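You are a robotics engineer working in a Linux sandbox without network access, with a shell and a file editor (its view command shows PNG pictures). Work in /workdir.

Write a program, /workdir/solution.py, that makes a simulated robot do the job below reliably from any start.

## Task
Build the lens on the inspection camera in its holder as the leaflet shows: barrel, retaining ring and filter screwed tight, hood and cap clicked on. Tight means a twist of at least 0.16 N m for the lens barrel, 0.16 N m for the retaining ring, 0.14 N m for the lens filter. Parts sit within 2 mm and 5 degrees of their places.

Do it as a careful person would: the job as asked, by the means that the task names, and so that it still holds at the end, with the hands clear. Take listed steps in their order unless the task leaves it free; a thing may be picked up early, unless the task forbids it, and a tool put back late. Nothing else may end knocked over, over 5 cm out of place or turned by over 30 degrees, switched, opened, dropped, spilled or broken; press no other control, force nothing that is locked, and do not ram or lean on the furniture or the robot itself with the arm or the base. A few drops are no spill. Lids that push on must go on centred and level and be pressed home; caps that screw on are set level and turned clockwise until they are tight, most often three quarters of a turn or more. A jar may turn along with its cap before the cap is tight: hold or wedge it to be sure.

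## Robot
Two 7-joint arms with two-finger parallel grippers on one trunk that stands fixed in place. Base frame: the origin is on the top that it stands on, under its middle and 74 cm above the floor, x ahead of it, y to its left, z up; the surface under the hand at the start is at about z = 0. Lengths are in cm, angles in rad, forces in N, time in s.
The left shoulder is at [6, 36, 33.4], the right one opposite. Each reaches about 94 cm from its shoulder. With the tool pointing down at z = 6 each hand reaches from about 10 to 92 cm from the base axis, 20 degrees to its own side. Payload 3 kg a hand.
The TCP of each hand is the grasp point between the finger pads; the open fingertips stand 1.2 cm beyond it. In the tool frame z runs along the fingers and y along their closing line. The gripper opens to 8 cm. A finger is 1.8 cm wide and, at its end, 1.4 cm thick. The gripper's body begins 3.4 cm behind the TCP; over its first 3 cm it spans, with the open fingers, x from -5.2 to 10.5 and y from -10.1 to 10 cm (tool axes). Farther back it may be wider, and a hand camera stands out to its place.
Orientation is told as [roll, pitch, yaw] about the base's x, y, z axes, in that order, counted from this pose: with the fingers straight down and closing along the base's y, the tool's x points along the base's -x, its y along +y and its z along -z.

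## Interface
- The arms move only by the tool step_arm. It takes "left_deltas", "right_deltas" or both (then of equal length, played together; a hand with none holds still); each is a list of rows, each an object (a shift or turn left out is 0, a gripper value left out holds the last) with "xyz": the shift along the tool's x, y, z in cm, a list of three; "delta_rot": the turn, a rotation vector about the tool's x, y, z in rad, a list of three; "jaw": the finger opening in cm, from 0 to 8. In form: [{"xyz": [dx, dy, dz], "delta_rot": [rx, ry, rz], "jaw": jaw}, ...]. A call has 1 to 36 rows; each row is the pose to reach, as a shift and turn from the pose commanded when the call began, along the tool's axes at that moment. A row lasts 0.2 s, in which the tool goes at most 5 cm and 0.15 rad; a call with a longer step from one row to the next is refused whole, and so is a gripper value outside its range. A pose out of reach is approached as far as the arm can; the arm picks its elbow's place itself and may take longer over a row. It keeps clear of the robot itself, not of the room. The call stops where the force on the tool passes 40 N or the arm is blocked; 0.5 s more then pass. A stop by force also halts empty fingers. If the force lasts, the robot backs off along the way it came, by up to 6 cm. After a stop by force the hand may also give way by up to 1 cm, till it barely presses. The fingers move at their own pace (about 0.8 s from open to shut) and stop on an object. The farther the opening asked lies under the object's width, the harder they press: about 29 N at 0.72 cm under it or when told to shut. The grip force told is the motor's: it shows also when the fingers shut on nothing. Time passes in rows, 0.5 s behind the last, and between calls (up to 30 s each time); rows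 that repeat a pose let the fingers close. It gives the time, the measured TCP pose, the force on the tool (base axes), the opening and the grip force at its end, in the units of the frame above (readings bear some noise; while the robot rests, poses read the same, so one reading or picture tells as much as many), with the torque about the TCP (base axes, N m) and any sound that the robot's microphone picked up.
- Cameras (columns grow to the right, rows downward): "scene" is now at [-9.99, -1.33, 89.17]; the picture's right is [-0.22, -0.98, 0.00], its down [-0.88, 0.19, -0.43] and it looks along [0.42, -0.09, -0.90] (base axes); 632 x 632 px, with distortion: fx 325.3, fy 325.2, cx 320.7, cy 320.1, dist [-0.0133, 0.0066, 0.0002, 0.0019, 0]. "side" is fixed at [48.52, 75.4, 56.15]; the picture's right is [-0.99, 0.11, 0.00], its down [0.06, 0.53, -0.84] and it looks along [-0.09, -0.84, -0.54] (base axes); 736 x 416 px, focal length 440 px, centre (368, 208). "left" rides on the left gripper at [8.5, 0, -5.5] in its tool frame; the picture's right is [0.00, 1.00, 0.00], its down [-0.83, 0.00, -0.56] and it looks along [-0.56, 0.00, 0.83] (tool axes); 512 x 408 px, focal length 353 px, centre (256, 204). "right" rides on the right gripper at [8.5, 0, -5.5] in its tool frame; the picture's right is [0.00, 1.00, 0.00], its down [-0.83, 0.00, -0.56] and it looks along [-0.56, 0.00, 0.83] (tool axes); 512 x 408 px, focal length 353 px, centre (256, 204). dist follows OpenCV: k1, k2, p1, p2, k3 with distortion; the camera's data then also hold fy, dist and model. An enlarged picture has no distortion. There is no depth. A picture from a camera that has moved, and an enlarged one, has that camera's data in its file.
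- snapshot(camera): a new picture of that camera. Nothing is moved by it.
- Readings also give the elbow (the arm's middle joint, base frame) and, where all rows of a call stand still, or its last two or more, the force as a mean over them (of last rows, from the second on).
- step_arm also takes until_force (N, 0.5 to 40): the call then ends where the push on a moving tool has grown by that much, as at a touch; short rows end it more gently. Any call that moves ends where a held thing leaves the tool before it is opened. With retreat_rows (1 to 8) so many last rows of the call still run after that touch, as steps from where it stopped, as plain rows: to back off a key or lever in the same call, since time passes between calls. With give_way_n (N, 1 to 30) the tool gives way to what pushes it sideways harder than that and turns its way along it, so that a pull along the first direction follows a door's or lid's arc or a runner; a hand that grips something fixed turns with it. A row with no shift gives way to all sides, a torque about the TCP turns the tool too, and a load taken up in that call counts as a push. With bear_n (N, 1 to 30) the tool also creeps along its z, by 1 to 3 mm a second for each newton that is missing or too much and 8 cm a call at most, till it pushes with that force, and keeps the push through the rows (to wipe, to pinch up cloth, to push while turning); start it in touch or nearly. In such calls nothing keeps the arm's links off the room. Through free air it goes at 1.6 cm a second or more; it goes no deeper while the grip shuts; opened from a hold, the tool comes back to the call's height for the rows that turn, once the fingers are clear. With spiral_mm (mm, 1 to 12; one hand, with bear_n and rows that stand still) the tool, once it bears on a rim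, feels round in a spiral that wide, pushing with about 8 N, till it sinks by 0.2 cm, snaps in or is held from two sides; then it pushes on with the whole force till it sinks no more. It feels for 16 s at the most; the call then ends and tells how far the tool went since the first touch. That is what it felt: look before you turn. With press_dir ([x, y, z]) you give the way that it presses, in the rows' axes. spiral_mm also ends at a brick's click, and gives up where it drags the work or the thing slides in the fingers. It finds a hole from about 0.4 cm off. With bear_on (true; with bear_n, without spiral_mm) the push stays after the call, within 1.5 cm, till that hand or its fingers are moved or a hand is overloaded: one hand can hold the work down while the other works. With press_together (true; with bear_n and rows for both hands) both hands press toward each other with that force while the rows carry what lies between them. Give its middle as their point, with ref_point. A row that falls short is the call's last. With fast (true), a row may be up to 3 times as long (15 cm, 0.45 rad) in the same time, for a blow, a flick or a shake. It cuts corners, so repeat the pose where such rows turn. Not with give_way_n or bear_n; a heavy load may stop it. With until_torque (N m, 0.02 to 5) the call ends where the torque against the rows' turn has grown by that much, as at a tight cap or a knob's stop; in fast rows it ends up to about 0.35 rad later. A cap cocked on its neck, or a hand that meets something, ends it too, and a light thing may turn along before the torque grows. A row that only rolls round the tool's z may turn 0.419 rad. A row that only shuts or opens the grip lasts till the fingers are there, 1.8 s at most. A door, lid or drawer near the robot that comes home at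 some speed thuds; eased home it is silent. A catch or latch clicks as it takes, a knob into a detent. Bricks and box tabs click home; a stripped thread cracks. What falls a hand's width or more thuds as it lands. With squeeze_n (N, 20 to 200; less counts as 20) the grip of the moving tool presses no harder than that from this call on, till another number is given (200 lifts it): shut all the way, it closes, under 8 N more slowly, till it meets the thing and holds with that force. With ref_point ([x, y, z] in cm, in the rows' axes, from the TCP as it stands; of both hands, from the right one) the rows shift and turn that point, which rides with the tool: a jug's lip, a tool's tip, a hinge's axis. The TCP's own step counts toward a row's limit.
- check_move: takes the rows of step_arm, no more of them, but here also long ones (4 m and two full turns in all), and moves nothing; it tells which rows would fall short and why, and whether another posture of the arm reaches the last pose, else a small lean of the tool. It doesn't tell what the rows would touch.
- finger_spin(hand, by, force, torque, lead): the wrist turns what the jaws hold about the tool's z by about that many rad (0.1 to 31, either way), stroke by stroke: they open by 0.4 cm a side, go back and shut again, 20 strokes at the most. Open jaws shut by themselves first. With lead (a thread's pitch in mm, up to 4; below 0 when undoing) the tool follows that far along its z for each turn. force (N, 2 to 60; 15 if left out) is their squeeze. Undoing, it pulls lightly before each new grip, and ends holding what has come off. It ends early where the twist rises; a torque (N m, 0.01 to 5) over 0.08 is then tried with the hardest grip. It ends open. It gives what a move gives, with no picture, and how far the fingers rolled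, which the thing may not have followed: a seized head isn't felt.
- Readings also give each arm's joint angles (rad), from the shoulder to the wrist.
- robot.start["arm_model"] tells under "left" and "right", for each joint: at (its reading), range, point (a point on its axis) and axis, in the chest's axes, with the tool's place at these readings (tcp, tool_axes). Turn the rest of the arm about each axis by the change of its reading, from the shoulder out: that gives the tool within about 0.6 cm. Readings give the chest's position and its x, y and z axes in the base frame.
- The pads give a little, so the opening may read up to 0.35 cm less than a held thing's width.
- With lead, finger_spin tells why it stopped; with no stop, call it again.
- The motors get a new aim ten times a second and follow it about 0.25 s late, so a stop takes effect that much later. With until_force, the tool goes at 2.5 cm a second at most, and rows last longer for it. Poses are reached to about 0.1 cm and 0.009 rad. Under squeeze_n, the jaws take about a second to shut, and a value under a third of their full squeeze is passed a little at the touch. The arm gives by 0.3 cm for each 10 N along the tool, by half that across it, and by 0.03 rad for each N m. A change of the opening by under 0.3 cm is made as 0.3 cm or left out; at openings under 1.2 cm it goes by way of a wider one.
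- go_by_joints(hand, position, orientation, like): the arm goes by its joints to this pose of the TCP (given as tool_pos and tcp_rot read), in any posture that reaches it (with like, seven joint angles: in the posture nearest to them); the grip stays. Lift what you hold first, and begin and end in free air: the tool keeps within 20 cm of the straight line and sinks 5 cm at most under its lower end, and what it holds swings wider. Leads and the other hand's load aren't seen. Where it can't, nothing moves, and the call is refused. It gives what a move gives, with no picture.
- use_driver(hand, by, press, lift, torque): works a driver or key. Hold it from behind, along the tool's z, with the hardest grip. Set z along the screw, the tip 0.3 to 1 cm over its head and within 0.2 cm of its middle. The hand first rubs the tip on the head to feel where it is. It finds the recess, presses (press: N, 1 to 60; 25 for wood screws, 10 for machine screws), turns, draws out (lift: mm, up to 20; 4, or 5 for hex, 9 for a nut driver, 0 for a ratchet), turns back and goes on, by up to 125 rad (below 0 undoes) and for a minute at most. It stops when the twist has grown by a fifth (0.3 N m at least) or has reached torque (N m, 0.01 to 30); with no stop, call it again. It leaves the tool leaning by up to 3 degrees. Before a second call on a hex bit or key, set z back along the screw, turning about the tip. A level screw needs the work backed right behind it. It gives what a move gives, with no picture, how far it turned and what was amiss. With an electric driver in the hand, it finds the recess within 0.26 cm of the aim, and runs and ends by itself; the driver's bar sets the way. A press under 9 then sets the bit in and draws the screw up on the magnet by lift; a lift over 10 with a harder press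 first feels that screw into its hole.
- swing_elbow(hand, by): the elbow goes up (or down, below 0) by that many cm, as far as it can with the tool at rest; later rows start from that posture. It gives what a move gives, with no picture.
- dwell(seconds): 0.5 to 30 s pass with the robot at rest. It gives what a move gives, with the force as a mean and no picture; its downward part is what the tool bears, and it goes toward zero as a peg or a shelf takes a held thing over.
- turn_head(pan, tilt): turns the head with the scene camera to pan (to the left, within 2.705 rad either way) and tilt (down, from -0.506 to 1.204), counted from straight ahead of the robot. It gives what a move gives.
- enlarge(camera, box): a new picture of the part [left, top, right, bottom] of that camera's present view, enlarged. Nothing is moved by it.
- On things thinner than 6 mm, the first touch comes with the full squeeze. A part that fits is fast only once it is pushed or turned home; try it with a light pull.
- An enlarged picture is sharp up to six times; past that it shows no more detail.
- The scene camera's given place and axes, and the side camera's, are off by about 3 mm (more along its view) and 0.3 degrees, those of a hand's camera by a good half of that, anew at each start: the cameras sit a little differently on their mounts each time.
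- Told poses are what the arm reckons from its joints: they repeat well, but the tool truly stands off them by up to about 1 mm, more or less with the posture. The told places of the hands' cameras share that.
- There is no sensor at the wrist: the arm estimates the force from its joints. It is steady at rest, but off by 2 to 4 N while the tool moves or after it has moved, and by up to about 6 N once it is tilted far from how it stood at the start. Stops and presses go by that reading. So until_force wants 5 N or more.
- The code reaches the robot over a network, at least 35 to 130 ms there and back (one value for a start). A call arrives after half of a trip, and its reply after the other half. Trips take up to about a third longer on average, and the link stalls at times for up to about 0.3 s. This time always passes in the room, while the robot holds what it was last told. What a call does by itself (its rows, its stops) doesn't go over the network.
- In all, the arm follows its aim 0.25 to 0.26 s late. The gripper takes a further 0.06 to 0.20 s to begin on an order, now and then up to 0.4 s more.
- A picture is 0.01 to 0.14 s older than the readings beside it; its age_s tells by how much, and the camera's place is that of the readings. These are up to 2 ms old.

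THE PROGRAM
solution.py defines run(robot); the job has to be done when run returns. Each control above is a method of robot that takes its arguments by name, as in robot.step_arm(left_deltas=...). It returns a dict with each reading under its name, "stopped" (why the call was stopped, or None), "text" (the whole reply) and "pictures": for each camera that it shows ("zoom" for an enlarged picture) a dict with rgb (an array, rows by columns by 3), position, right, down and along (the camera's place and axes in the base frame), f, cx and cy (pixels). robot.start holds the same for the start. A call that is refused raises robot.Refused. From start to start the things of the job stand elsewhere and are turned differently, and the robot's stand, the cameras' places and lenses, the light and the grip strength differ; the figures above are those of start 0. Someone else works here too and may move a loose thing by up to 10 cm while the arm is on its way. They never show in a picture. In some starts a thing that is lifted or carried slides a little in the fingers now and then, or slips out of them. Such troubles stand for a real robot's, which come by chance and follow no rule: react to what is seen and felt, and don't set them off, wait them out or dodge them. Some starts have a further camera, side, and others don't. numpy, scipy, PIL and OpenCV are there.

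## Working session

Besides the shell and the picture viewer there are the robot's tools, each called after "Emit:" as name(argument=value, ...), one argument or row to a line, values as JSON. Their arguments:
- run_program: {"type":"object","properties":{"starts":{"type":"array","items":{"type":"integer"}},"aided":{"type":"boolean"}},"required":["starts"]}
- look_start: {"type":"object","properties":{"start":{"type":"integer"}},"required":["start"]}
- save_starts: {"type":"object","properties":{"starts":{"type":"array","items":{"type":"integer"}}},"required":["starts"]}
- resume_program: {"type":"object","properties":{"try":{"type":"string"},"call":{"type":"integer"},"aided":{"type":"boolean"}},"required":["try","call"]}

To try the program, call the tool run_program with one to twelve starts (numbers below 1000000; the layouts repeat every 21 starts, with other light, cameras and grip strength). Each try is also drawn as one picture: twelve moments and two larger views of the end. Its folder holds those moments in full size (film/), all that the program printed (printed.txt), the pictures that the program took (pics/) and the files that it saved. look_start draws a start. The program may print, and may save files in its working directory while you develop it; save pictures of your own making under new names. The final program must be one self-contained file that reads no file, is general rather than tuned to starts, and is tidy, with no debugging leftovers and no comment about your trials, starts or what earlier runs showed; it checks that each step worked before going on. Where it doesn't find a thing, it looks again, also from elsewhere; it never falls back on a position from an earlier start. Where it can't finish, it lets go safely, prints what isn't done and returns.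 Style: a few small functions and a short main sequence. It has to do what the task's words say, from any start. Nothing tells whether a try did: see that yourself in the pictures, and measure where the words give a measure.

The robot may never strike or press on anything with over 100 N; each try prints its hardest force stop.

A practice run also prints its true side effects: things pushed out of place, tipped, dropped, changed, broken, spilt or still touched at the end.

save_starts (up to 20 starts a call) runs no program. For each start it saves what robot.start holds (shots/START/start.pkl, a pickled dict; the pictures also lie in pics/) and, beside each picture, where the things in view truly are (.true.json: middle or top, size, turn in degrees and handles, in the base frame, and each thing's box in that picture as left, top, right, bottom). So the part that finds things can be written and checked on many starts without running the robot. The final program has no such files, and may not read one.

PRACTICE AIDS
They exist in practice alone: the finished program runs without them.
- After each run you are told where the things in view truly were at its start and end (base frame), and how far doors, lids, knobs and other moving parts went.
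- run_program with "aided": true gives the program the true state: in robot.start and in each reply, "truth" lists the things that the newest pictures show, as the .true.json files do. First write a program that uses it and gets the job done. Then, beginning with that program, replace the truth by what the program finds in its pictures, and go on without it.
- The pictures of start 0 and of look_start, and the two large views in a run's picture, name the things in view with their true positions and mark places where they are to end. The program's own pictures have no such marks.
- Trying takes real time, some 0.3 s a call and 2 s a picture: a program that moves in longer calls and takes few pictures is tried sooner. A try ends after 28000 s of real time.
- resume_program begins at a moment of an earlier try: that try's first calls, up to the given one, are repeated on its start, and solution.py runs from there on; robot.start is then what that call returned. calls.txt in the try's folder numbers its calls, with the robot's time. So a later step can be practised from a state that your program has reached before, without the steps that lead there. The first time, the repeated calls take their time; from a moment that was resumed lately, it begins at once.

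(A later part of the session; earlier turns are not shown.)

Emit:
run_program(
  starts=[1000,1001,1002,1003,1004,1005,1006,1007,1008,1009,1010,1011],
  aided=false,
)

```text
start 1000: the program ran to its end; ended at 1449 s after 878 calls; force stops 0; side effects: none; picture: runs/049_start1000/film.png
truly, at the start (base frame, cm): rear lens cell middle [24.4, 42.0, 1.5], turned 5.0 degrees; short spacer middle [42.9, 10.7, 0.6], turned -128.0 degrees; second lens cell middle [33.3, 54.2, 0.8], turned 40.0 degrees; aperture stop middle [24.5, 33.3, 1.5], turned 106.0 degrees; third lens cell middle [22.1, 11.0, 0.7], turned 13.0 degrees; long spacer middle [32.4, 41.5, 1.7], turned 28.0 degrees; front lens cell middle [44.3, 23.0, 0.8], turned 147.0 degrees; iris ring middle [17.1, -4.4, 0.7], turned 130.0 degrees; scale ring middle [54.3, -18.4, 0.6], turned -155.0 degrees; focus ring middle [16.5, 3.9, 1.8], turned -168.0 degrees; lens barrel middle [30.1, -22.2, 3.0], turned 84.0 degrees; retaining ring middle [24.5, -41.3, 1.0], turned 119.0 degrees; lens filter middle [8.4, -15.2, 0.7], turned 23.0 degrees; lens hood middle [38.1, -9.2, 2.1], turned -57.0 degrees; dust cap middle [26.6, 20.1, 1.5], turned -135.0 degrees; leaflet middle [60.4, 14.3, 13.3], turned -91.0 degrees
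truly, at the end (base frame, cm): rear lens cell middle [30.8, 7.2, 5.5], turned -41.0 degrees; short spacer middle [30.9, 7.2, 6.4], turned -148.0 degrees; second lens cell middle [30.8, 7.2, 7.4], turned -39.0 degrees; aperture stop middle [30.8, 7.2, 8.4], turned 55.0 degrees; third lens cell middle [30.8, 7.2, 9.4], turned 25.0 degrees; long spacer middle [30.8, 7.2, 10.6], turned -33.0 degrees; front lens cell middle [30.8, 7.2, 11.9], turned 98.0 degrees; iris ring middle [30.8, 7.2, 6.0], turned 150.0 degrees; scale ring middle [30.8, 7.2, 7.3], turned -114.0 degrees; focus ring middle [30.8, 7.2, 9.7], turned -175.0 degrees; lens barrel middle [30.8, 7.2, 8.5], turned -80.0 degrees; retaining ring middle [30.8, 7.2, 12.7], turned -130.0 degrees; lens filter middle [30.8, 7.2, 13.8], turned 14.0 degrees; lens hood middle [30.8, 7.2, 15.4], turned -8.0 degrees; dust cap middle [30.8, 7.2, 16.9], turned -115.0 degrees; kit tray middle [32.0, -17.3, 0.9], turned -90.0 degrees

start 1001: the program ran to its end; ended at 1272 s after 820 calls; force stops 0; side effects: none; picture: runs/049_start1001/film.png
truly, at the start (base frame, cm): rear lens cell middle [39.2, 26.1, 1.5], turned -145.0 degrees; short spacer middle [5.6, 18.1, 0.6], turned -50.0 degrees; second lens cell middle [25.2, 13.9, 1.6], turned 102.0 degrees; aperture stop middle [17.9, -6.4, 0.7], turned -13.0 degrees; third lens cell middle [26.3, 45.3, 0.7], turned -62.0 degrees; long spacer middle [47.2, 28.1, 0.9], turned 50.0 degrees; front lens cell middle [34.3, 16.7, 1.6], turned -155.0 degrees; iris ring middle [18.8, -44.1, 0.7], turned -176.0 degrees; scale ring middle [49.3, -37.6, 0.6], turned 32.0 degrees; focus ring middle [40.5, -0.9, 1.8], turned -100.0 degrees; lens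 barrel middle [15.5, -19.6, 2.1], turned -169.0 degrees; retaining ring middle [10.3, -16.7, 1.0], turned -101.0 degrees; lens filter middle [26.7, -36.5, 1.5], turned 71.0 degrees; lens hood middle [38.9, -18.8, 2.1], turned 66.0 degrees; dust cap middle [36.5, 32.8, 1.5], turned -178.0 degrees; leaflet middle [60.2, -1.7, 13.3], turned -92.0 degrees
truly, at the end (base frame, cm): rear lens cell middle [30.8, -2.8, 5.5], turned 158.0 degrees; short spacer middle [30.8, -2.8, 6.4], turned 166.0 degrees; second lens cell middle [30.8, -2.8, 7.4], turned 156.0 degrees; aperture stop middle [30.8, -2.8, 8.4], turned -29.0 degrees; third lens cell middle [30.8, -2.8, 9.4], turned -149.0 degrees; long spacer middle [30.8, -2.8, 10.6], turned 2.0 degrees; front lens cell middle [30.8, -2.8, 11.9], turned 178.0 degrees; iris ring middle [30.8, -2.8, 6.0], turned 39.0 degrees; scale ring middle [30.8, -2.8, 7.3], turned 82.0 degrees; focus ring middle [30.8, -2.8, 9.7], turned -99.0 degrees; lens barrel middle [30.8, -2.8, 8.5], turned -71.0 degrees; retaining ring middle [30.8, -2.8, 12.7], turned -175.0 degrees; lens filter middle [30.8, -2.8, 13.8], turned 92.0 degrees; lens hood middle [30.8, -2.8, 15.4], turned 120.0 degrees; dust cap middle [30.8, -2.8, 16.9], turned 175.0 degrees; kit tray middle [32.0, -27.3, 0.9], turned -90.0 degrees

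start 1002: the program ran to its end; ended at 1510 s after 881 calls; force stops 0; side effects: none; picture: runs/049_start1002/film.png
truly, at the start (base frame, cm): rear lens cell middle [37.9, 18.7, 1.5], turned 42.0 degrees; short spacer middle [26.8, -2.5, 1.4], turned 5.0 degrees; second lens cell middle [46.9, 29.1, 0.8], turned 118.0 degrees; aperture stop middle [46.1, 4.6, 0.7], turned 111.0 degrees; third lens cell middle [17.0, -8.5, 0.7], turned -95.0 degrees; long spacer middle [26.6, 21.8, 1.7], turned 80.0 degrees; front lens cell middle [8.6, 19.9, 0.8], turned 69.0 degrees; iris ring middle [47.1, -36.6, 0.7], turned -65.0 degrees; scale ring middle [35.9, -62.1, 0.6], turned 171.0 degrees; focus ring middle [41.4, -11.9, 1.8], turned 154.0 degrees; lens barrel middle [17.4, -21.0, 2.2], turned -113.0 degrees; retaining ring middle [32.2, -41.9, 1.8], turned 49.0 degrees; lens filter middle [52.0, -47.4, 0.7], turned -179.0 degrees; lens hood middle [25.6, -32.0, 2.1], turned -65.0 degrees; dust cap middle [12.9, 3.1, 0.7], turned -140.0 degrees; leaflet middle [60.6, -7.6, 13.3], turned -93.0 degrees
truly, at the end (base frame, cm): rear lens cell middle [30.8, -12.8, 5.5], turned -28.0 degrees; short spacer middle [30.9, -12.9, 6.4], turned 32.0 degrees; second lens cell middle [30.9, -12.9, 7.4], turned 64.0 degrees; aperture stop middle [30.8, -12.8, 8.4], turned 68.0 degrees; third lens cell middle [30.9, -12.8, 9.4], turned -77.0 degrees; long spacer middle [30.9, -12.8, 10.6], turned 47.0 degrees; front lens cell middle [30.8, -12.8, 11.9], turned -12.0 degrees; iris ring middle [30.8, -12.8, 6.0], turned -22.0 degrees; scale ring middle [30.8, -12.9, 7.3], turned -98.0 degrees; focus ring middle [30.9, -12.8, 9.7], turned 155.0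 degrees; lens barrel middle [30.8, -12.8, 8.5], turned 75.0 degrees; retaining ring middle [30.8, -12.8, 12.7], turned 100.0 degrees; lens filter middle [30.8, -12.8, 13.8], turned -127.0 degrees; lens hood middle [30.8, -12.8, 15.4], turned -36.0 degrees; dust cap middle [30.8, -12.8, 16.9], turned -64.0 degrees; leaflet middle [60.6, -7.6, 13.3], turned -93.0 degrees

start 1003: the program ran to its end; ended at 1231 s after 775 calls; force stops 0; side effects: none; picture: runs/049_start1003/film.png
truly, at the start (base frame, cm): rear lens cell middle [43.6, 1.1, 0.7], turned -100.0 degrees; short spacer middle [34.5, 30.4, 1.4], turned -127.0 degrees; second lens cell middle [26.7, 40.3, 1.6], turned 10.0 degrees; aperture stop middle [41.7, 8.4, 0.7], turned -125.0 degrees; third lens cell middle [22.0, 31.1, 1.5], turned -145.0 degrees; long spacer middle [53.7, 26.5, 0.9], turned -15.0 degrees; front lens cell middle [13.9, 5.0, 0.8], turned -25.0 degrees; iris ring middle [23.2, -17.2, 1.5], turned -147.0 degrees; scale ring middle [12.6, -11.6, 0.6], turned 174.0 degrees; focus ring middle [33.3, -28.3, 2.6], turned 5.0 degrees; lens barrel middle [55.2, -29.8, 2.2], turned 52.0 degrees; retaining ring middle [20.9, 5.7, 1.0], turned 16.0 degrees; lens filter middle [31.3, -5.7, 1.5], turned 26.0 degrees; lens hood middle [30.2, -13.2, 2.1], turned -81.0 degrees; dust cap middle [33.7, 46.9, 1.5], turned 50.0 degrees; leaflet middle [58.5, -1.2, 13.3], turned -91.0 degrees
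truly, at the end (base frame, cm): rear lens cell middle [30.8, 7.2, 5.5], turned -60.0 degrees; short spacer middle [30.8, 7.2, 6.4], turned -99.0 degrees; second lens cell middle [30.8, 7.2, 7.4], turned -33.0 degrees; aperture stop middle [30.8, 7.3, 8.4], turned -129.0 degrees; third lens cell middle [30.7, 7.2, 9.4], turned -119.0 degrees; long spacer middle [30.7, 7.2, 10.6], turned 34.0 degrees; front lens cell middle [30.7, 7.2, 11.9], turned 59.0 degrees; iris ring middle [30.8, 7.2, 6.0], turned -113.0 degrees; scale ring middle [30.8, 7.2, 7.3], turned -55.0 degrees; focus ring middle [30.8, 7.2, 9.7], turned 44.0 degrees; lens barrel middle [30.8, 7.2, 8.5], turned -147.0 degrees; retaining ring middle [30.8, 7.2, 12.7], turned -6.0 degrees; lens filter middle [30.8, 7.2, 13.8], turned 46.0 degrees; lens hood middle [30.8, 7.2, 15.4], turned -61.0 degrees; dust cap middle [30.8, 7.2, 16.9], turned -89.0 degrees; kit tray middle [29.3, 34.9, 0.9], turned -90.0 degrees

start 1004: the program ran to its end; ended at 1608 s after 907 calls; force stops 0; side effects: none; picture: runs/049_start1004/film.png
truly, at the start (base frame, cm): rear lens cell middle [35.6, 36.8, 0.7], turned 101.0 degrees; short spacer middle [19.4, -11.8, 0.6], turned -113.0 degrees; second lens cell middle [27.1, 29.8, 1.6], turned 97.0 degrees; aperture stop middle [48.9, 24.3, 0.7], turned 35.0 degrees; third lens cell middle [24.1, -5.9, 0.7], turned -178.0 degrees; long spacer middle [25.6, 20.9, 1.7], turned 135.0 degrees; front lens cell middle [14.0, 14.9, 0.8], turned 35.0 degrees; iris ring middle [27.3, -53.1, 0.7], turned -111.0 degrees; scale ring middle [10.0, -20.8, 0.6], turned -165.0 degrees; focus ring middle [44.1, -8.8, 1.8], turned 168.0 degrees; lens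 barrel middle [41.7, -41.6, 3.0], turned 80.0 degrees; retaining ring middle [30.6, -30.1, 1.8], turned 42.0 degrees; lens filter middle [28.3, -39.5, 1.5], turned -55.0 degrees; lens hood middle [39.5, -23.3, 2.1], turned -68.0 degrees; dust cap middle [32.5, 4.1, 1.5], turned -161.0 degrees; leaflet middle [60.5, -7.2, 13.3], turned -88.0 degrees
truly, at the end (base frame, cm): rear lens cell middle [30.8, -7.8, 5.5], turned -16.0 degrees; short spacer middle [30.8, -7.8, 6.4], turned -58.0 degrees; second lens cell middle [30.7, -7.9, 7.4], turned 135.0 degrees; aperture stop middle [30.7, -7.9, 8.4], turned 0.0 degrees; third lens cell middle [30.7, -7.8, 9.4], turned 148.0 degrees; long spacer middle [30.7, -7.8, 10.6], turned -126.0 degrees; front lens cell middle [30.7, -7.8, 11.9], turned 62.0 degrees; iris ring middle [30.8, -7.8, 6.0], turned 26.0 degrees; scale ring middle [30.8, -7.8, 7.3], turned -100.0 degrees; focus ring middle [30.8, -7.8, 9.7], turned 173.0 degrees; lens barrel middle [30.8, -7.8, 8.5], turned 33.0 degrees; retaining ring middle [30.8, -7.8, 12.7], turned 81.0 degrees; lens filter middle [30.8, -7.8, 13.8], turned -7.0 degrees; lens hood middle [30.8, -7.8, 15.4], turned -38.0 degrees; dust cap middle [30.8, -7.8, 16.9], turned -142.0 degrees; kit tray middle [35.6, -33.5, 0.9], turned -93.0 degrees

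start 1005: the program ran to its end; ended at 1507 s after 1009 calls; force stops 0; side effects: none; picture: runs/049_start1005/film.png
truly, at the start (base frame, cm): rear lens cell middle [24.3, 25.7, 1.5], turned 144.0 degrees; short spacer middle [32.7, 26.0, 1.4], turned -142.0 degrees; second lens cell middle [31.4, 49.4, 0.8], turned 95.0 degrees; aperture stop middle [33.8, 31.9, 1.5], turned 25.0 degrees; third lens cell middle [13.6, 20.8, 0.7], turned -47.0 degrees; long spacer middle [48.3, 29.2, 0.9], turned -139.0 degrees; front lens cell middle [17.2, 8.4, 0.8], turned -149.0 degrees; iris ring middle [38.4, -45.9, 0.7], turned 177.0 degrees; scale ring middle [39.1, -9.9, 1.4], turned -102.0 degrees; focus ring middle [36.8, -30.6, 2.6], turned 52.0 degrees; lens barrel middle [14.5, -5.4, 2.2], turned -88.0 degrees; retaining ring middle [40.4, -1.8, 1.0], turned -142.0 degrees; lens filter middle [25.5, -33.7, 1.5], turned 142.0 degrees; lens hood middle [45.6, -38.0, 1.3], turned -77.0 degrees; dust cap middle [36.2, 15.4, 1.5], turned -90.0 degrees; leaflet middle [56.2, -7.2, 13.3], turned -88.0 degrees
truly, at the end (base frame, cm): rear lens cell middle [30.8, 2.2, 5.5], turned 19.0 degrees; short spacer middle [30.8, 2.2, 6.4], turned -155.0 degrees; second lens cell middle [30.8, 2.3, 7.4], turned 12.0 degrees; aperture stop middle [30.8, 2.2, 8.4], turned -18.0 degrees; third lens cell middle [30.8, 2.2, 9.4], turned -103.0 degrees; long spacer middle [30.8, 2.2, 10.6], turned 176.0 degrees; front lens cell middle [30.8, 2.3, 11.9], turned -174.0 degrees; iris ring middle [30.8, 2.2, 6.0], turned -50.0 degrees; scale ring middle [30.8, 2.2, 7.3], turned -89.0 degrees; focus ring middle [30.8, 2.2, 9.7], turned 98.0 degrees;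 lens barrel middle [30.8, 2.2, 8.5], turned -177.0 degrees; retaining ring middle [30.8, 2.2, 12.7], turned -119.0 degrees; lens filter middle [30.8, 2.2, 13.8], turned -145.0 degrees; lens hood middle [30.8, 2.2, 15.4], turned -23.0 degrees; dust cap middle [30.8, 2.2, 16.9], turned -93.0 degrees; leaflet middle [56.2, -7.2, 13.3], turned -88.0 degrees

start 1006: the program ran to its end; ended at 3032 s after 1468 calls; force stops 0; side effects: none; picture: runs/049_start1006/film.png
truly, at the start (base frame, cm): rear lens cell middle [37.3, 2.2, 0.7], turned 57.0 degrees; short spacer middle [36.3, 17.8, 1.4], turned -18.0 degrees; second lens cell middle [44.9, 47.8, 0.8], turned 46.0 degrees; aperture stop middle [18.5, 28.3, 0.7], turned -3.0 degrees; third lens cell middle [44.3, 29.5, 0.7], turned 0.0 degrees; long spacer middle [44.3, 20.2, 0.9], turned 5.0 degrees; front lens cell middle [54.9, 35.3, 0.8], turned 99.0 degrees; iris ring middle [45.6, 0.4, 0.7], turned 15.0 degrees; scale ring middle [25.6, -19.7, 1.4], turned 148.0 degrees; focus ring middle [51.0, -19.2, 1.8], turned -160.0 degrees; lens barrel middle [37.8, -46.2, 2.2], turned 140.0 degrees; retaining ring middle [14.5, -0.1, 1.0], turned -161.0 degrees; lens filter middle [15.6, -17.2, 0.7], turned 175.0 degrees; lens hood middle [28.9, -32.4, 2.1], turned -119.0 degrees; dust cap middle [26.7, 29.3, 1.5], turned 23.0 degrees; leaflet middle [60.5, 7.4, 13.3], turned -90.0 degrees
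truly, at the end (base frame, cm): rear lens cell middle [30.8, 2.2, 5.5], turned 135.0 degrees; short spacer middle [30.8, 2.2, 6.4], turned -38.0 degrees; second lens cell middle [30.8, 2.1, 7.4], turned -24.0 degrees; aperture stop middle [30.8, 2.1, 8.4], turned 81.0 degrees; third lens cell middle [30.8, 2.2, 9.4], turned -47.0 degrees; long spacer middle [30.8, 2.2, 10.6], turned -47.0 degrees; front lens cell middle [30.8, 2.2, 11.9], turned 96.0 degrees; iris ring middle [30.9, 2.2, 6.0], turned 51.0 degrees; scale ring middle [30.8, 2.2, 7.3], turned 155.0 degrees; focus ring middle [30.8, 2.3, 9.7], turned -163.0 degrees; lens barrel middle [30.8, 2.2, 8.5], turned 147.0 degrees; retaining ring middle [30.6, 2.5, 13.3], turned -176.0 degrees; lens filter middle [15.6, -17.2, 0.7], turned 175.0 degrees; lens hood middle [28.9, -32.4, 2.1], turned -119.0 degrees; dust cap middle [26.7, 29.3, 1.5], turned 23.0 degrees; kit tray middle [32.0, -22.3, 0.9], turned -90.0 degrees
Stopped, as the retaining ring is not where it was. Not built in: retaining ring, lens filter, lens hood, dust cap.

start 1007: the program ran to its end; ended at 2986 s after 1733 calls; force stops 0; side effects: none; picture: runs/049_start1007/film.png
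truly, at the start (base frame, cm): rear lens cell middle [43.6, 15.5, 0.7], turned 80.0 degrees; short spacer middle [14.6, 26.0, 0.6], turned 35.0 degrees; second lens cell middle [23.0, 36.4, 0.8], turned -112.0 degrees; aperture stop middle [25.8, 16.1, 1.5], turned 67.0 degrees; third lens cell middle [41.8, 34.9, 0.7], turned 69.0 degrees; long spacer middle [24.8, 23.7, 1.7], turned -115.0 degrees; front lens cell middle [19.6, 12.7, 1.6], turned -14.0 degrees; iris ring middle [23.4, -35.2, 1.5], turned 113.0 degrees; scale ring middle [29.4, -58.6, 0.6], turned 21.0 degrees; focus ring middle [23.4, -22.3, 2.6], turned 2.0 degrees; lens barrel middle [47.2, -42.2, 2.2], turned -97.0 degrees; retaining ring middle [14.3, -9.0, 1.0], turned 179.0 degrees; lens filter middle [35.5, -7.0, 0.7], turned -68.0 degrees; lens hood middle [29.0, -43.9, 2.1], turned -109.0 degrees; dust cap middle [31.2, 5.4, 1.5], turned -90.0 degrees; leaflet middle [52.0, -14.5, 13.3], turned -87.0 degrees
truly, at the end (base frame, cm): rear lens cell middle [25.8, -7.8, 5.5], turned 46.0 degrees; short spacer middle [25.7, -7.9, 6.4], turned 42.0 degrees; second lens cell middle [25.8, -7.8, 7.4], turned 169.0 degrees; aperture stop middle [25.8, -7.8, 8.4], turned 50.0 degrees; third lens cell middle [25.8, -7.8, 9.4], turned 0.0 degrees; long spacer middle [25.8, -7.8, 10.6], turned -154.0 degrees; front lens cell middle [25.8, -7.8, 11.9], turned 30.0 degrees; iris ring middle [25.8, -7.8, 6.0], turned 5.0 degrees; scale ring middle [25.8, -7.8, 7.3], turned 137.0 degrees; focus ring middle [25.8, -7.8, 9.7], turned 15.0 degrees; lens barrel middle [25.8, -7.8, 8.5], turned -144.0 degrees; retaining ring middle [25.8, -7.8, 12.7], turned -157.0 degrees; lens filter middle [25.0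, -1.9, 2.0], turned -154.0 degrees; lens hood middle [29.0, -43.9, 2.1], turned -109.0 degrees; dust cap middle [28.0, 14.0, 1.5], turned 175.0 degrees; leaflet middle [52.0, -14.5, 13.3], turned -87.0 degrees
Stopped, as the lens filter is out of reach. Not built in: lens filter, lens hood, dust cap.

start 1008: the program ran to its end; ended at 1239 s after 751 calls; force stops 0; side effects: none; picture: runs/049_start1008/film.png
truly, at the start (base frame, cm): rear lens cell middle [48.9, 31.8, 0.7], turned 146.0 degrees; short spacer middle [45.3, -12.6, 0.6], turned -172.0 degrees; second lens cell middle [9.9, -10.2, 0.8], turned -55.0 degrees; aperture stop middle [38.8, -8.2, 0.7], turned -129.0 degrees; third lens cell middle [19.1, -12.1, 0.7], turned -47.0 degrees; long spacer middle [13.6, 6.1, 0.9], turned 151.0 degrees; front lens cell middle [28.0, 22.9, 1.6], turned 147.0 degrees; iris ring middle [18.1, -42.0, 0.7], turned -3.0 degrees; scale ring middle [25.5, -50.3, 1.4], turned -52.0 degrees; focus ring middle [39.0, -23.7, 2.6], turned 153.0 degrees; lens barrel middle [36.6, -46.7, 3.0], turned -155.0 degrees; retaining ring middle [17.7, -22.2, 1.0], turned -25.0 degrees; lens filter middle [29.7, -58.9, 0.7], turned -177.0 degrees; lens hood middle [48.9, -39.8, 1.3], turned 0.0 degrees; dust cap middle [32.4, 4.8, 1.5], turned 18.0 degrees; leaflet middle [60.5, -11.2, 13.3], turned -92.0 degrees
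truly, at the end (base frame, cm): rear lens cell middle [30.8, -12.8, 5.5], turned 92.0 degrees; short spacer middle [30.9, -12.7, 6.4], turned -149.0 degrees; second lens cell middle [30.8, -12.8, 7.4], turned -122.0 degrees; aperture stop middle [30.8, -12.8, 8.4], turned -154.0 degrees; third lens cell middle [30.8, -12.8, 9.4], turned -58.0 degrees; long spacer middle [30.8, -12.8, 10.6], turned -147.0 degrees; front lens cell middle [30.8, -12.8, 11.9], turned 128.0 degrees; iris ring middle [30.8, -12.8, 6.0], turned -11.0 degrees; scale ring middle [30.8, -12.8, 7.3], turned 28.0 degrees; focus ring middle [30.8, -12.8, 9.7], turned -168.0 degrees; lens barrel middle [30.8, -12.8, 8.5], turned -165.0 degrees; retaining ring middle [30.8, -12.8, 12.7], turned 59.0 degrees; lens filter middle [30.8, -12.8, 13.8], turned -79.0 degrees; lens hood middle [30.8, -12.8, 15.4], turned 44.0 degrees; dust cap middle [30.8, -12.8, 16.9], turned 5.0 degrees; leaflet middle [60.5, -11.2, 13.3], turned -92.0 degrees

start 1009: the program ran to its end; ended at 1941 s after 1082 calls; force stops 0; side effects: none; picture: runs/049_start1009/film.png
truly, at the start (base frame, cm): rear lens cell middle [47.2, 43.5, 0.7], turned -98.0 degrees; short spacer middle [34.3, 26.7, 1.4], turned -107.0 degrees; second lens cell middle [44.4, 10.9, 0.8], turned 51.0 degrees; aperture stop middle [18.5, 10.9, 0.7], turned 115.0 degrees; third lens cell middle [45.1, 24.8, 0.7], turned 1.0 degrees; long spacer middle [38.7, 41.2, 1.7], turned -7.0 degrees; front lens cell middle [12.2, 15.7, 0.8], turned -103.0 degrees; iris ring middle [29.0, -16.6, 1.5], turned -77.0 degrees; scale ring middle [26.0, -40.4, 0.6], turned -179.0 degrees; focus ring middle [43.0, 2.7, 1.8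], turned -24.0 degrees; lens barrel middle [8.2, -22.1, 2.2], turned 33.0 degrees; retaining ring middle [29.1, -27.0, 1.8], turned 75.0 degrees; lens filter middle [16.5, -24.0, 0.7], turned -8.0 degrees; lens hood middle [37.7, -10.4, 2.1], turned -30.0 degrees; dust cap middle [27.3, 38.9, 1.5], turned 163.0 degrees; kit tray middle [32.0, 31.2, 0.9], turned -90.0 degrees
truly, at the end (base frame, cm): rear lens cell middle [30.8, 7.2, 5.5], turned 164.0 degrees; short spacer middle [30.8, 7.2, 6.4], turned -135.0 degrees; second lens cell middle [30.8, 7.2, 7.4], turned 23.0 degrees; aperture stop middle [30.8, 7.2, 8.4], turned 68.0 degrees; third lens cell middle [30.7, 7.2, 9.4], turned -27.0 degrees; long spacer middle [30.7, 7.2, 10.6], turned -55.0 degrees; front lens cell middle [30.7, 7.2, 11.9], turned -103.0 degrees; iris ring middle [30.8, 7.2, 6.0], turned -57.0 degrees; scale ring middle [30.8, 7.2, 7.3], turned -63.0 degrees; focus ring middle [30.8, 7.2, 9.7], turned 8.0 degrees; lens barrel middle [30.8, 7.2, 8.5], turned -47.0 degrees; retaining ring middle [30.8, 7.2, 12.7], turned 167.0 degrees; lens filter middle [30.8, 7.2, 13.8], turned 73.0 degrees; lens hood middle [30.8, 7.2, 15.4], turned 7.0 degrees; dust cap middle [30.8, 7.2, 16.9], turned 97.0 degrees; kit tray middle [32.1, -17.3, 0.9], turned -90.0 degrees

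start 1010: the program ran to its end; ended at 1228 s after 776 calls; force stops 0; side effects: none; picture: runs/049_start1010/film.png
truly, at the start (base frame, cm): rear lens cell middle [35.4, 19.1, 1.5], turned -40.0 degrees; short spacer middle [18.0, 32.8, 0.6], turned -119.0 degrees; second lens cell middle [31.0, 44.4, 1.6], turned 101.0 degrees; aperture stop middle [36.3, 32.6, 1.5], turned -73.0 degrees; third lens cell middle [29.5, 51.7, 0.7], turned 115.0 degrees; long spacer middle [50.6, 35.7, 0.9], turned 91.0 degrees; front lens cell middle [30.0, 31.6, 1.6], turned 31.0 degrees; iris ring middle [14.1, -20.8, 0.7], turned -175.0 degrees; scale ring middle [36.0, -29.9, 1.4], turned 139.0 degrees; focus ring middle [30.1, -3.6, 2.6], turned -143.0 degrees; lens barrel middle [40.6, -7.0, 3.0], turned 73.0 degrees; retaining ring middle [27.2, -12.0, 1.8], turned 178.0 degrees; lens filter middle [19.9, 6.5, 0.7], turned -123.0 degrees; lens hood middle [26.6, -31.3, 2.1], turned -84.0 degrees; dust cap middle [40.9, 8.4, 0.7], turned 107.0 degrees; leaflet middle [58.3, 1.1, 13.3], turned -96.0 degrees
truly, at the end (base frame, cm): rear lens cell middle [30.8, 7.2, 5.5], turned -7.0 degrees; short spacer middle [30.8, 7.1, 6.4], turned 55.0 degrees; second lens cell middle [30.8, 7.1, 7.4], turned -38.0 degrees; aperture stop middle [30.8, 7.1, 8.4], turned -113.0 degrees; third lens cell middle [30.8, 7.2, 9.4], turned 6.0 degrees; long spacer middle [30.8, 7.2, 10.6], turned 43.0 degrees; front lens cell middle [30.8, 7.2, 11.9], turned -9.0 degrees; iris ring middle [30.8, 7.1, 6.0], turned -140.0 degrees; scale ring middle [30.8, 7.2, 7.3], turned 136.0 degrees; focus ring middle [30.8, 7.2, 9.7], turned -132.0 degrees; lens barrel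 middle [30.8, 7.2, 8.5], turned 137.0 degrees; retaining ring middle [30.8, 7.2, 12.7], turned -120.0 degrees; lens filter middle [30.8, 7.2, 13.8], turned -130.0 degrees; lens hood middle [30.8, 7.2, 15.4], turned -102.0 degrees; dust cap middle [30.8, 7.2, 16.9], turned 83.0 degrees; kit tray middle [33.5, -17.8, 0.9], turned -93.0 degrees

start 1011: the program ran to its end; ended at 1212 s after 790 calls; force stops 0; side effects: none; picture: runs/049_start1011/film.png
truly, at the start (base frame, cm): rear lens cell middle [50.2, 36.2, 0.7], turned -101.0 degrees; short spacer middle [43.3, 5.2, 0.6], turned -111.0 degrees; second lens cell middle [18.7, 5.4, 0.8], turned 57.0 degrees; aperture stop middle [40.8, 50.2, 0.7], turned -17.0 degrees; third lens cell middle [25.6, 36.5, 1.5], turned 4.0 degrees; long spacer middle [26.8, 21.1, 1.7], turned 158.0 degrees; front lens cell middle [35.5, 19.8, 1.6], turned 114.0 degrees; iris ring middle [26.1, -15.0, 1.5], turned 150.0 degrees; scale ring middle [8.3, -20.7, 0.6], turned -92.0 degrees; focus ring middle [37.3, -41.2, 1.8], turned 179.0 degrees; lens barrel middle [38.3, -29.3, 3.0], turned -92.0 degrees; retaining ring middle [35.4, -8.4, 1.8], turned 63.0 degrees; lens filter middle [30.3, -24.4, 1.5], turned 14.0 degrees; lens hood middle [37.9, -19.0, 2.1], turned 98.0 degrees; dust cap middle [18.8, 20.8, 0.7], turned -147.0 degrees; leaflet middle [59.2, 3.0, 13.3], turned -85.0 degrees
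truly, at the end (base frame, cm): rear lens cell middle [30.8, 7.2, 5.5], turned -150.0 degrees; short spacer middle [30.7, 7.2, 6.4], turned -140.0 degrees; second lens cell middle [30.8, 7.2, 7.4], turned 47.0 degrees; aperture stop middle [30.8, 7.2, 8.4], turned -138.0 degrees; third lens cell middle [30.8, 7.2, 9.4], turned -43.0 degrees; long spacer middle [30.8, 7.2, 10.6], turned 137.0 degrees; front lens cell middle [30.8, 7.2, 11.9], turned 133.0 degrees; iris ring middle [30.8, 7.2, 6.0], turned 108.0 degrees; scale ring middle [30.8, 7.3, 7.3], turned -49.0 degrees; focus ring middle [30.8, 7.2, 9.7], turned -97.0 degrees; lens barrel middle [30.8, 7.2, 8.5], turned 163.0 degrees; retaining ring middle [30.8, 7.2, 12.7], turned 79.0 degrees; lens filter middle [30.8, 7.2, 13.8], turned 48.0 degrees; lens hood middle [30.8, 7.2, 15.4], turned 138.0 degrees; dust cap middle [30.8, 7.2, 16.9], turned -77.0 degrees; kit tray middle [32.0, -17.3, 0.9], turned -90.0 degrees
```

View /workdir/runs/049_start1006/film.png

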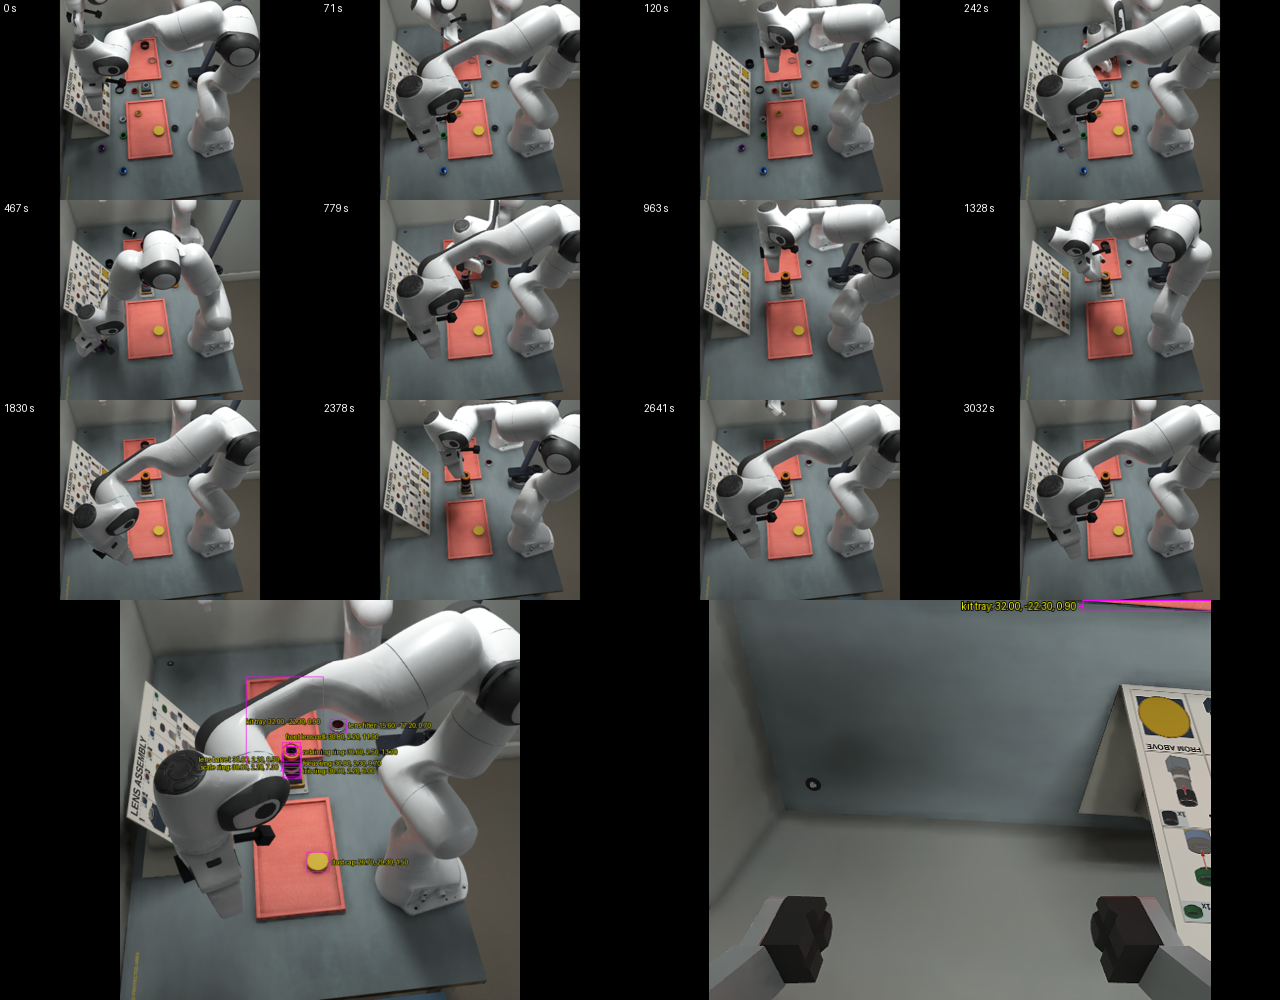

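View /workdir/runs/049_start1007/film.png

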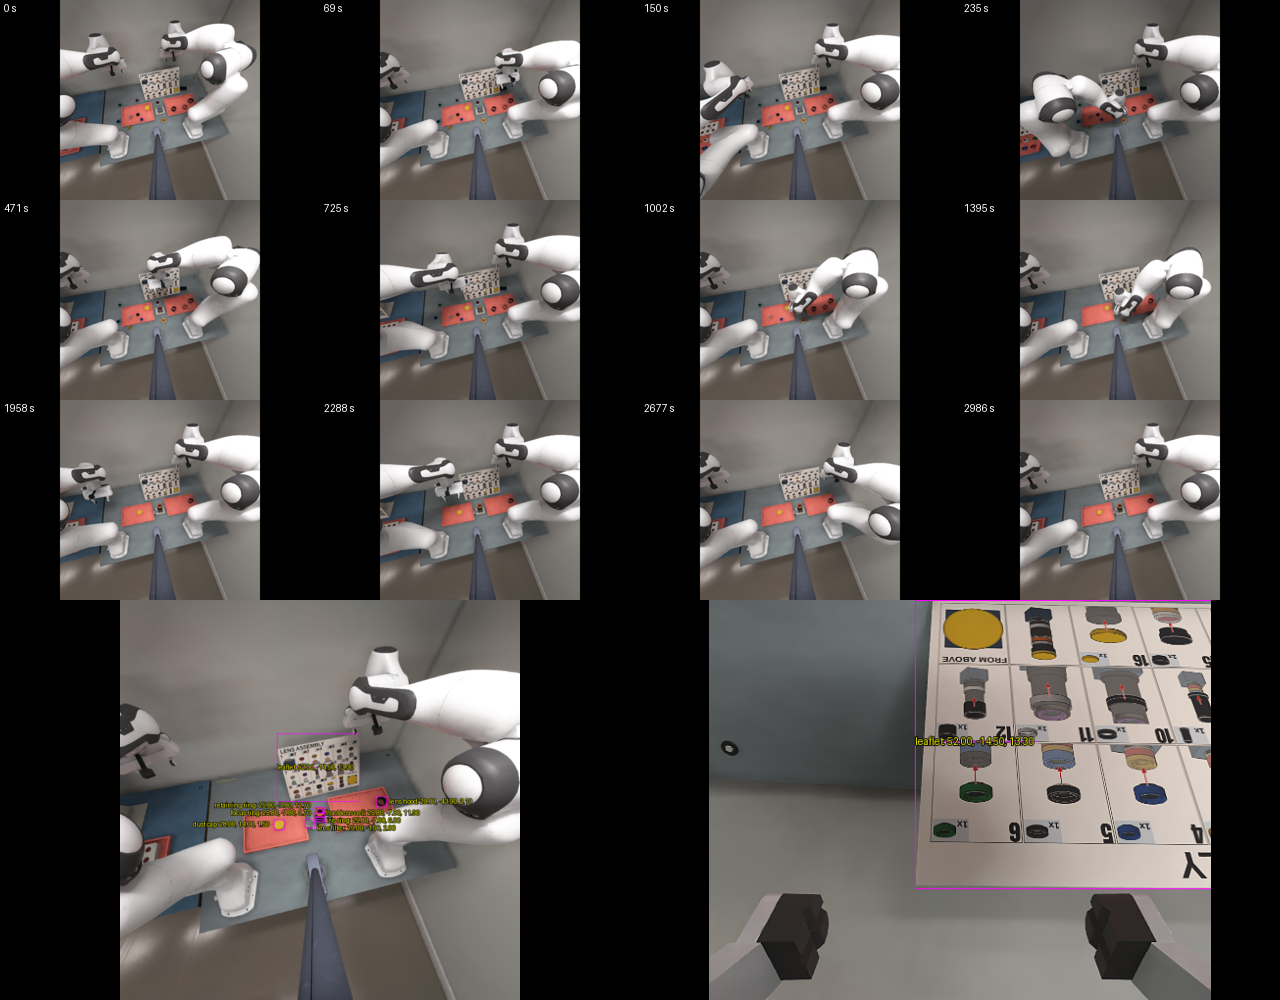

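```bash
cd /workdir; ls runs/049_start1006 runs/049_start1006/film; ls runs/049_start1006/pics | wc -l; head -c 1500 runs/049_start1006/calls.txt; ls dev; cat dev/r1.py; nproc; df -h . | tail -1
```

```text
runs/049_start1006:
calls.txt
film
film.png
pics
printed.txt
solution.py

runs/049_start1006/film:
00_0s.png
01_71s.png
02_120s.png
03_242s.png
04_467s.png
05_779s.png
06_963s.png
07_1328s.png
08_1830s.png
09_2378s.png
10_2641s.png
11_3032s.png
1116
1 0.1 s check_move
2 1.8 s go_by_joints
3 1.8 s check_move
4 3.4 s go_by_joints
5 3.5 s check_move
6 6.0 s go_by_joints
7 6.0 s snapshot
8 6.1 s check_move
9 7.3 s go_by_joints
10 7.3 s snapshot
11 7.4 s check_move
12 8.6 s go_by_joints
13 8.7 s snapshot
14 8.8 s check_move
15 10.5 s go_by_joints
16 10.6 s snapshot
17 10.7 s check_move
18 11.9 s go_by_joints
19 12.0 s snapshot
20 12.1 s check_move
21 13.4 s go_by_joints
22 13.5 s snapshot
23 13.6 s check_move
24 15.5 s go_by_joints
25 17.3 s go_by_joints
26 17.4 s snapshot
27 17.5 s check_move
28 19.4 s go_by_joints
29 21.1 s go_by_joints
30 21.2 s check_move
31 23.1 s go_by_joints
32 23.2 s snapshot
33 23.3 s check_move
34 24.5 s go_by_joints
35 24.5 s snapshot
36 24.6 s check_move
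37 25.9 s go_by_joints
38 25.9 s snapshot
39 26.0 s check_move
40 27.9 s go_by_joints
41 28.0 s snapshot
42 28.1 s check_move
43 29.4 s go_by_joints
44 29.4 s snapshot
45 29.5 s check_move
46 30.9 s go_by_joints
47 31.0 s snapshot
48 31.1 s check_move
49 33.0 s go_by_joints
50 34.8 s go_by_joints
51 34.9 s snapshot
52 38.5 s check_move
53 40.5 s go_by_joints
54 40.6 s snapshot
55 40.8 s enlarge
56 42.6 s enlarge
57 44.4 s enlarge
58 46.5 s enlarge
59 47.9 s enlarge
60 49.7 s check_move
61 50.9 s go_by_joints
62 51.0 s snapshot
63 51.2 s enlarge
64 53.1 s enlarge
65 55.3 s enlarge
66 57.5 s enlarge
67 58.9 s enlarge
68 60.4 s enlarge
69 62.1 s check_move
70 63.4 s go_by_joints
71 63.5 s snapshot
72 63.7 s enlarge
73 65.8 s enlarge
74 68.1 s enlargecal0.py
data.py
dbg.py
devhead.py
e1.py
e10.py
e11.py
e2.py
e3.py
e4.py
e5.py
e6.py
e7.py
e8.py
e9.py
fake.py
far.py
final.sh
fit0.py
lay.pkl
lay.py
lib0.py
mk.sh
mkD.py
mont.py
notes.py
off.py
off2.py
orth0.py
r1.py
r2.py
r3.py
r4.py
refit.py
sect.py
shape0.py
shape1.py
showD.py
st.py
state.pkl
state_barrel.pkl
t1.py
t10.py
t11.py
t12.py
t13.py
t14.py
t15.py
t16.py
t17.py
t18.py
t19.py
t2.py
t20.py
t21.py
t22.py
t23.py
t24.py
t25.py
t26.py
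t27.py
t28.py
t29.py
t3.py
t30.py
t31.py
t32.py
t33.py
t34.py
t35.py
t36.py
t37.py
t38.py
t39.py
t4.py
t40.py
t41.py
t42.py
t43.py
t44.py
t45.py
t46.py
t47.py
t48.py
t49.py
t5.py
t6.py
t60.py
t61.py
t62.py
t63.py
t7.py
t8.py
t9.py
truth.pkl
util.py
zooms.pkl


def run(robot):
    robot = Counted(robot); t0 = time.time()
    job = load_state(robot, '/workdir/dev/state.pkl') if robot.start['clock'] > 1 else Job(robot)
    try:
        if job.bench.mount.foot is None:
            job.persist(job.survey); save_state(job, robot, 0)
        while job.bench.loose():
            job.persist(job.build_next); save_state(job, robot, len(job.bench.built))
    except Trouble as trouble:
        print("GAVE UP", trouble)
    finally:
        save_state(job, robot, 'end')
        pickle.dump(NOTES, open('notes.pkl', 'wb'))
    try: job.persist(job.park)
    except Trouble as trouble: print("NO PARK", trouble)
    print("END calls", robot.n, "real", round(time.time() - t0), "cpu", round(time.process_time()))
2
/dev/vda        252G  7.7G   74G  10% /
```

```bash
cd /workdir && awk '$2>860 && $2<1000' runs/049_start1006/calls.txt | tr '\n' ';'; echo; ls runs/049_start1006/pics | sed -n '1,10p'; cat dev/mont.py; cat runs/049_start1006/pics/$(ls runs/049_start1006/pics | grep json | sed -n 50p)
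```

```text
640 861.3 s step_arm;641 863.0 s step_arm;642 863.0 s enlarge;643 867.7 s check_move;644 867.8 s check_move;645 867.8 s check_move;646 868.9 s go_by_joints;647 870.8 s go_by_joints;648 872.8 s go_by_joints;649 874.0 s go_by_joints;650 875.6 s go_by_joints;651 875.7 s check_move;652 875.7 s enlarge;653 880.8 s step_arm;654 882.9 s step_arm;655 883.9 s step_arm;656 885.5 s step_arm;657 886.2 s check_move;658 888.3 s go_by_joints;659 890.3 s go_by_joints;660 892.3 s go_by_joints;661 892.4 s check_move;662 892.5 s check_move;663 892.5 s check_move;664 894.8 s go_by_joints;665 897.0 s go_by_joints;666 897.0 s check_move;667 898.0 s step_arm;668 898.1 s enlarge;669 899.4 s step_arm;670 899.5 s enlarge;671 901.8 s step_arm;672 903.6 s step_arm;673 904.6 s step_arm;674 904.7 s check_move;675 904.8 s check_move;676 904.8 s check_move;677 905.9 s go_by_joints;678 907.5 s go_by_joints;679 907.5 s check_move;680 907.6 s enlarge;681 911.5 s enlarge;682 915.0 s step_arm;683 915.9 s step_arm;684 916.6 s step_arm;685 924.2 s step_arm;686 925.2 s step_arm;687 926.0 s step_arm;688 926.0 s enlarge;689 927.7 s step_arm;690 928.6 s check_move;691 928.7 s check_move;692 928.8 s check_move;693 930.4 s go_by_joints;694 932.0 s go_by_joints;695 932.1 s check_move;696 933.0 s step_arm;697 933.1 s enlarge;698 934.6 s step_arm;699 934.6 s enlarge;700 936.8 s step_arm;701 938.9 s step_arm;702 939.9 s step_arm;703 940.0 s check_move;704 940.0 s check_move;705 940.1 s check_move;706 941.8 s go_by_joints;707 944.0 s go_by_joints;708 944.1 s check_move;709 944.2 s enlarge;710 949.6 s enlarge;711 953.2 s step_arm;712 955.4 s step_arm;713 957.0 s step_arm;714 957.9 s step_arm;715 958.7 s step_arm;716 958.8 s enlarge;717 959.6 s step_arm;718 959.7 s enlarge;719 960.9 s step_arm;720 961.0 s enlarge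;721 961.3 s check_move;722 963.0 s go_by_joints;723 963.1 s snapshot;724 963.3 s enlarge;725 971.4 s enlarge;726 977.1 s check_move;727 978.3 s go_by_joints;728 978.5 s snapshot;729 978.7 s enlarge;730 984.6 s enlarge;731 990.5 s enlarge;732 996.6 s enlarge;
000_left.json
000_left.png
000_right.json
000_right.png
000_scene.json
000_scene.png
000_side.json
000_side.png
008_left.json
008_left.png
import sys, cv2, numpy as np
def mont(files, cols, out, scale=1.0, labels=None):
    ims=[cv2.imread(f) if isinstance(f,str) else f for f in files]
    ims=[cv2.resize(i,None,fx=scale,fy=scale,interpolation=cv2.INTER_AREA if scale<1 else cv2.INTER_CUBIC) for i in ims]
    h=max(i.shape[0] for i in ims); w=max(i.shape[1] for i in ims)
    rows=(len(ims)+cols-1)//cols
    M=np.zeros((rows*h,cols*w,3),np.uint8)
    for k,i in enumerate(ims):
        r,c=divmod(k,cols); M[r*h:r*h+i.shape[0],c*w:c*w+i.shape[1]]=i
        if labels: cv2.putText(M,str(labels[k]),(c*w+4,r*h+16),0,0.5,(0,255,255),1,cv2.LINE_AA)
    cv2.imwrite(out,M)
if __name__=='__main__':
    mont(sys.argv[4:],int(sys.argv[1]),sys.argv[3],float(sys.argv[2]),[f.split('/')[-1] for f in sys.argv[4:]])
{"position": [29.01, -10.91, 37.99], "right": [0.0005, 1.0, -0.0005], "down": [0.9695, -0.0004, 0.245], "along": [0.245, -0.0006, -0.9695], "f": 353.0, "cx": 256.0, "cy": 204.0, "age_s": 0.027}
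```

```bash
cd /workdir && P=runs/049_start1006/pics; F=$(ls $P/*.png | awk -F/ '{split($4,a,"_"); if (a[1]+0>=696 && a[1]+0<=726) print}'); echo $F; python3 dev/mont.py 4 0.7 /tmp/m.png $F
```

```text
runs/049_start1006/pics/697_zoom.png runs/049_start1006/pics/709_zoom.png runs/049_start1006/pics/725_zoom.png
```

View /tmp/m.png

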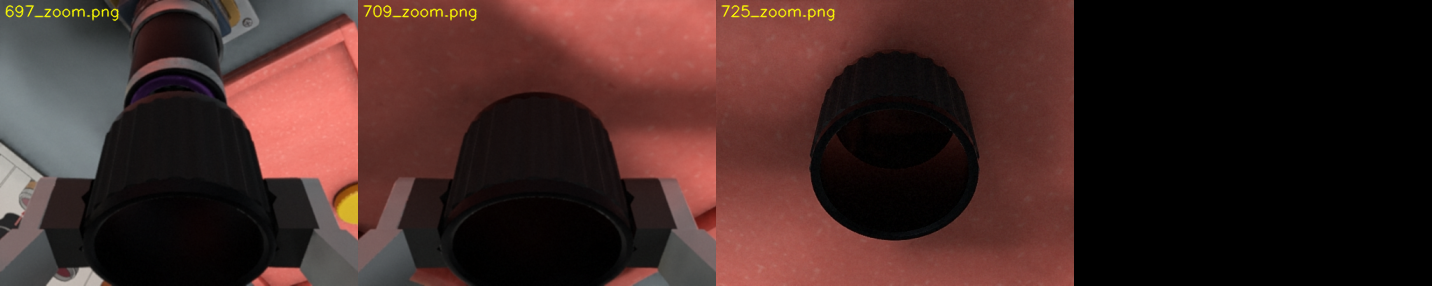

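```bash
cd /workdir && P=runs/049_start1006/pics; ls $P/*.png | xargs -n1 basename | sed 's/.png//' | tr '\n' ' ' | cut -c1-9000 | tr ' ' '\n' | awk -F_ '$1>690' | head -60 | tr '\n' ' '; F=$(ls $P/*.png | awk -F/ '{split($4,a,"_"); if (a[1]+0>=728 && a[1]+0<=860) print}' | sort -t/ -k4 -n | head -20); python3 dev/mont.py 5 0.6 /tmp/m.png $F
```

```text
1001_zoom 1004_right 1005_zoom 1006_zoom 1007_zoom 1009_zoom 1012_right 1013_zoom 1014_zoom 1015_zoom 1016_zoom 1017_zoom 1018_zoom 1019_zoom 1020_zoom 1023_right 1024_zoom 1025_zoom 1027_zoom 1028_zoom 1029_zoom 1030_zoom 1033_right 1034_zoom 1035_zoom 1036_zoom 1039_right 1040_zoom 1041_zoom 1044_right 1045_zoom 1049_right 1050_zoom 1054_right 1059_left 1062_left 1063_zoom 1064_zoom 1065_zoom 1066_zoom 1069_left 1070_zoom 1073_left 1074_zoom 1077_left 1078_zoom 1079_zoom 1082_left 1083_zoom 1087_left 1090_left 1091_zoom 1095_left 1098_left 1101_left 1104_left 1105_zoom 1108_left 1109_zoom 1110_zoom 
```

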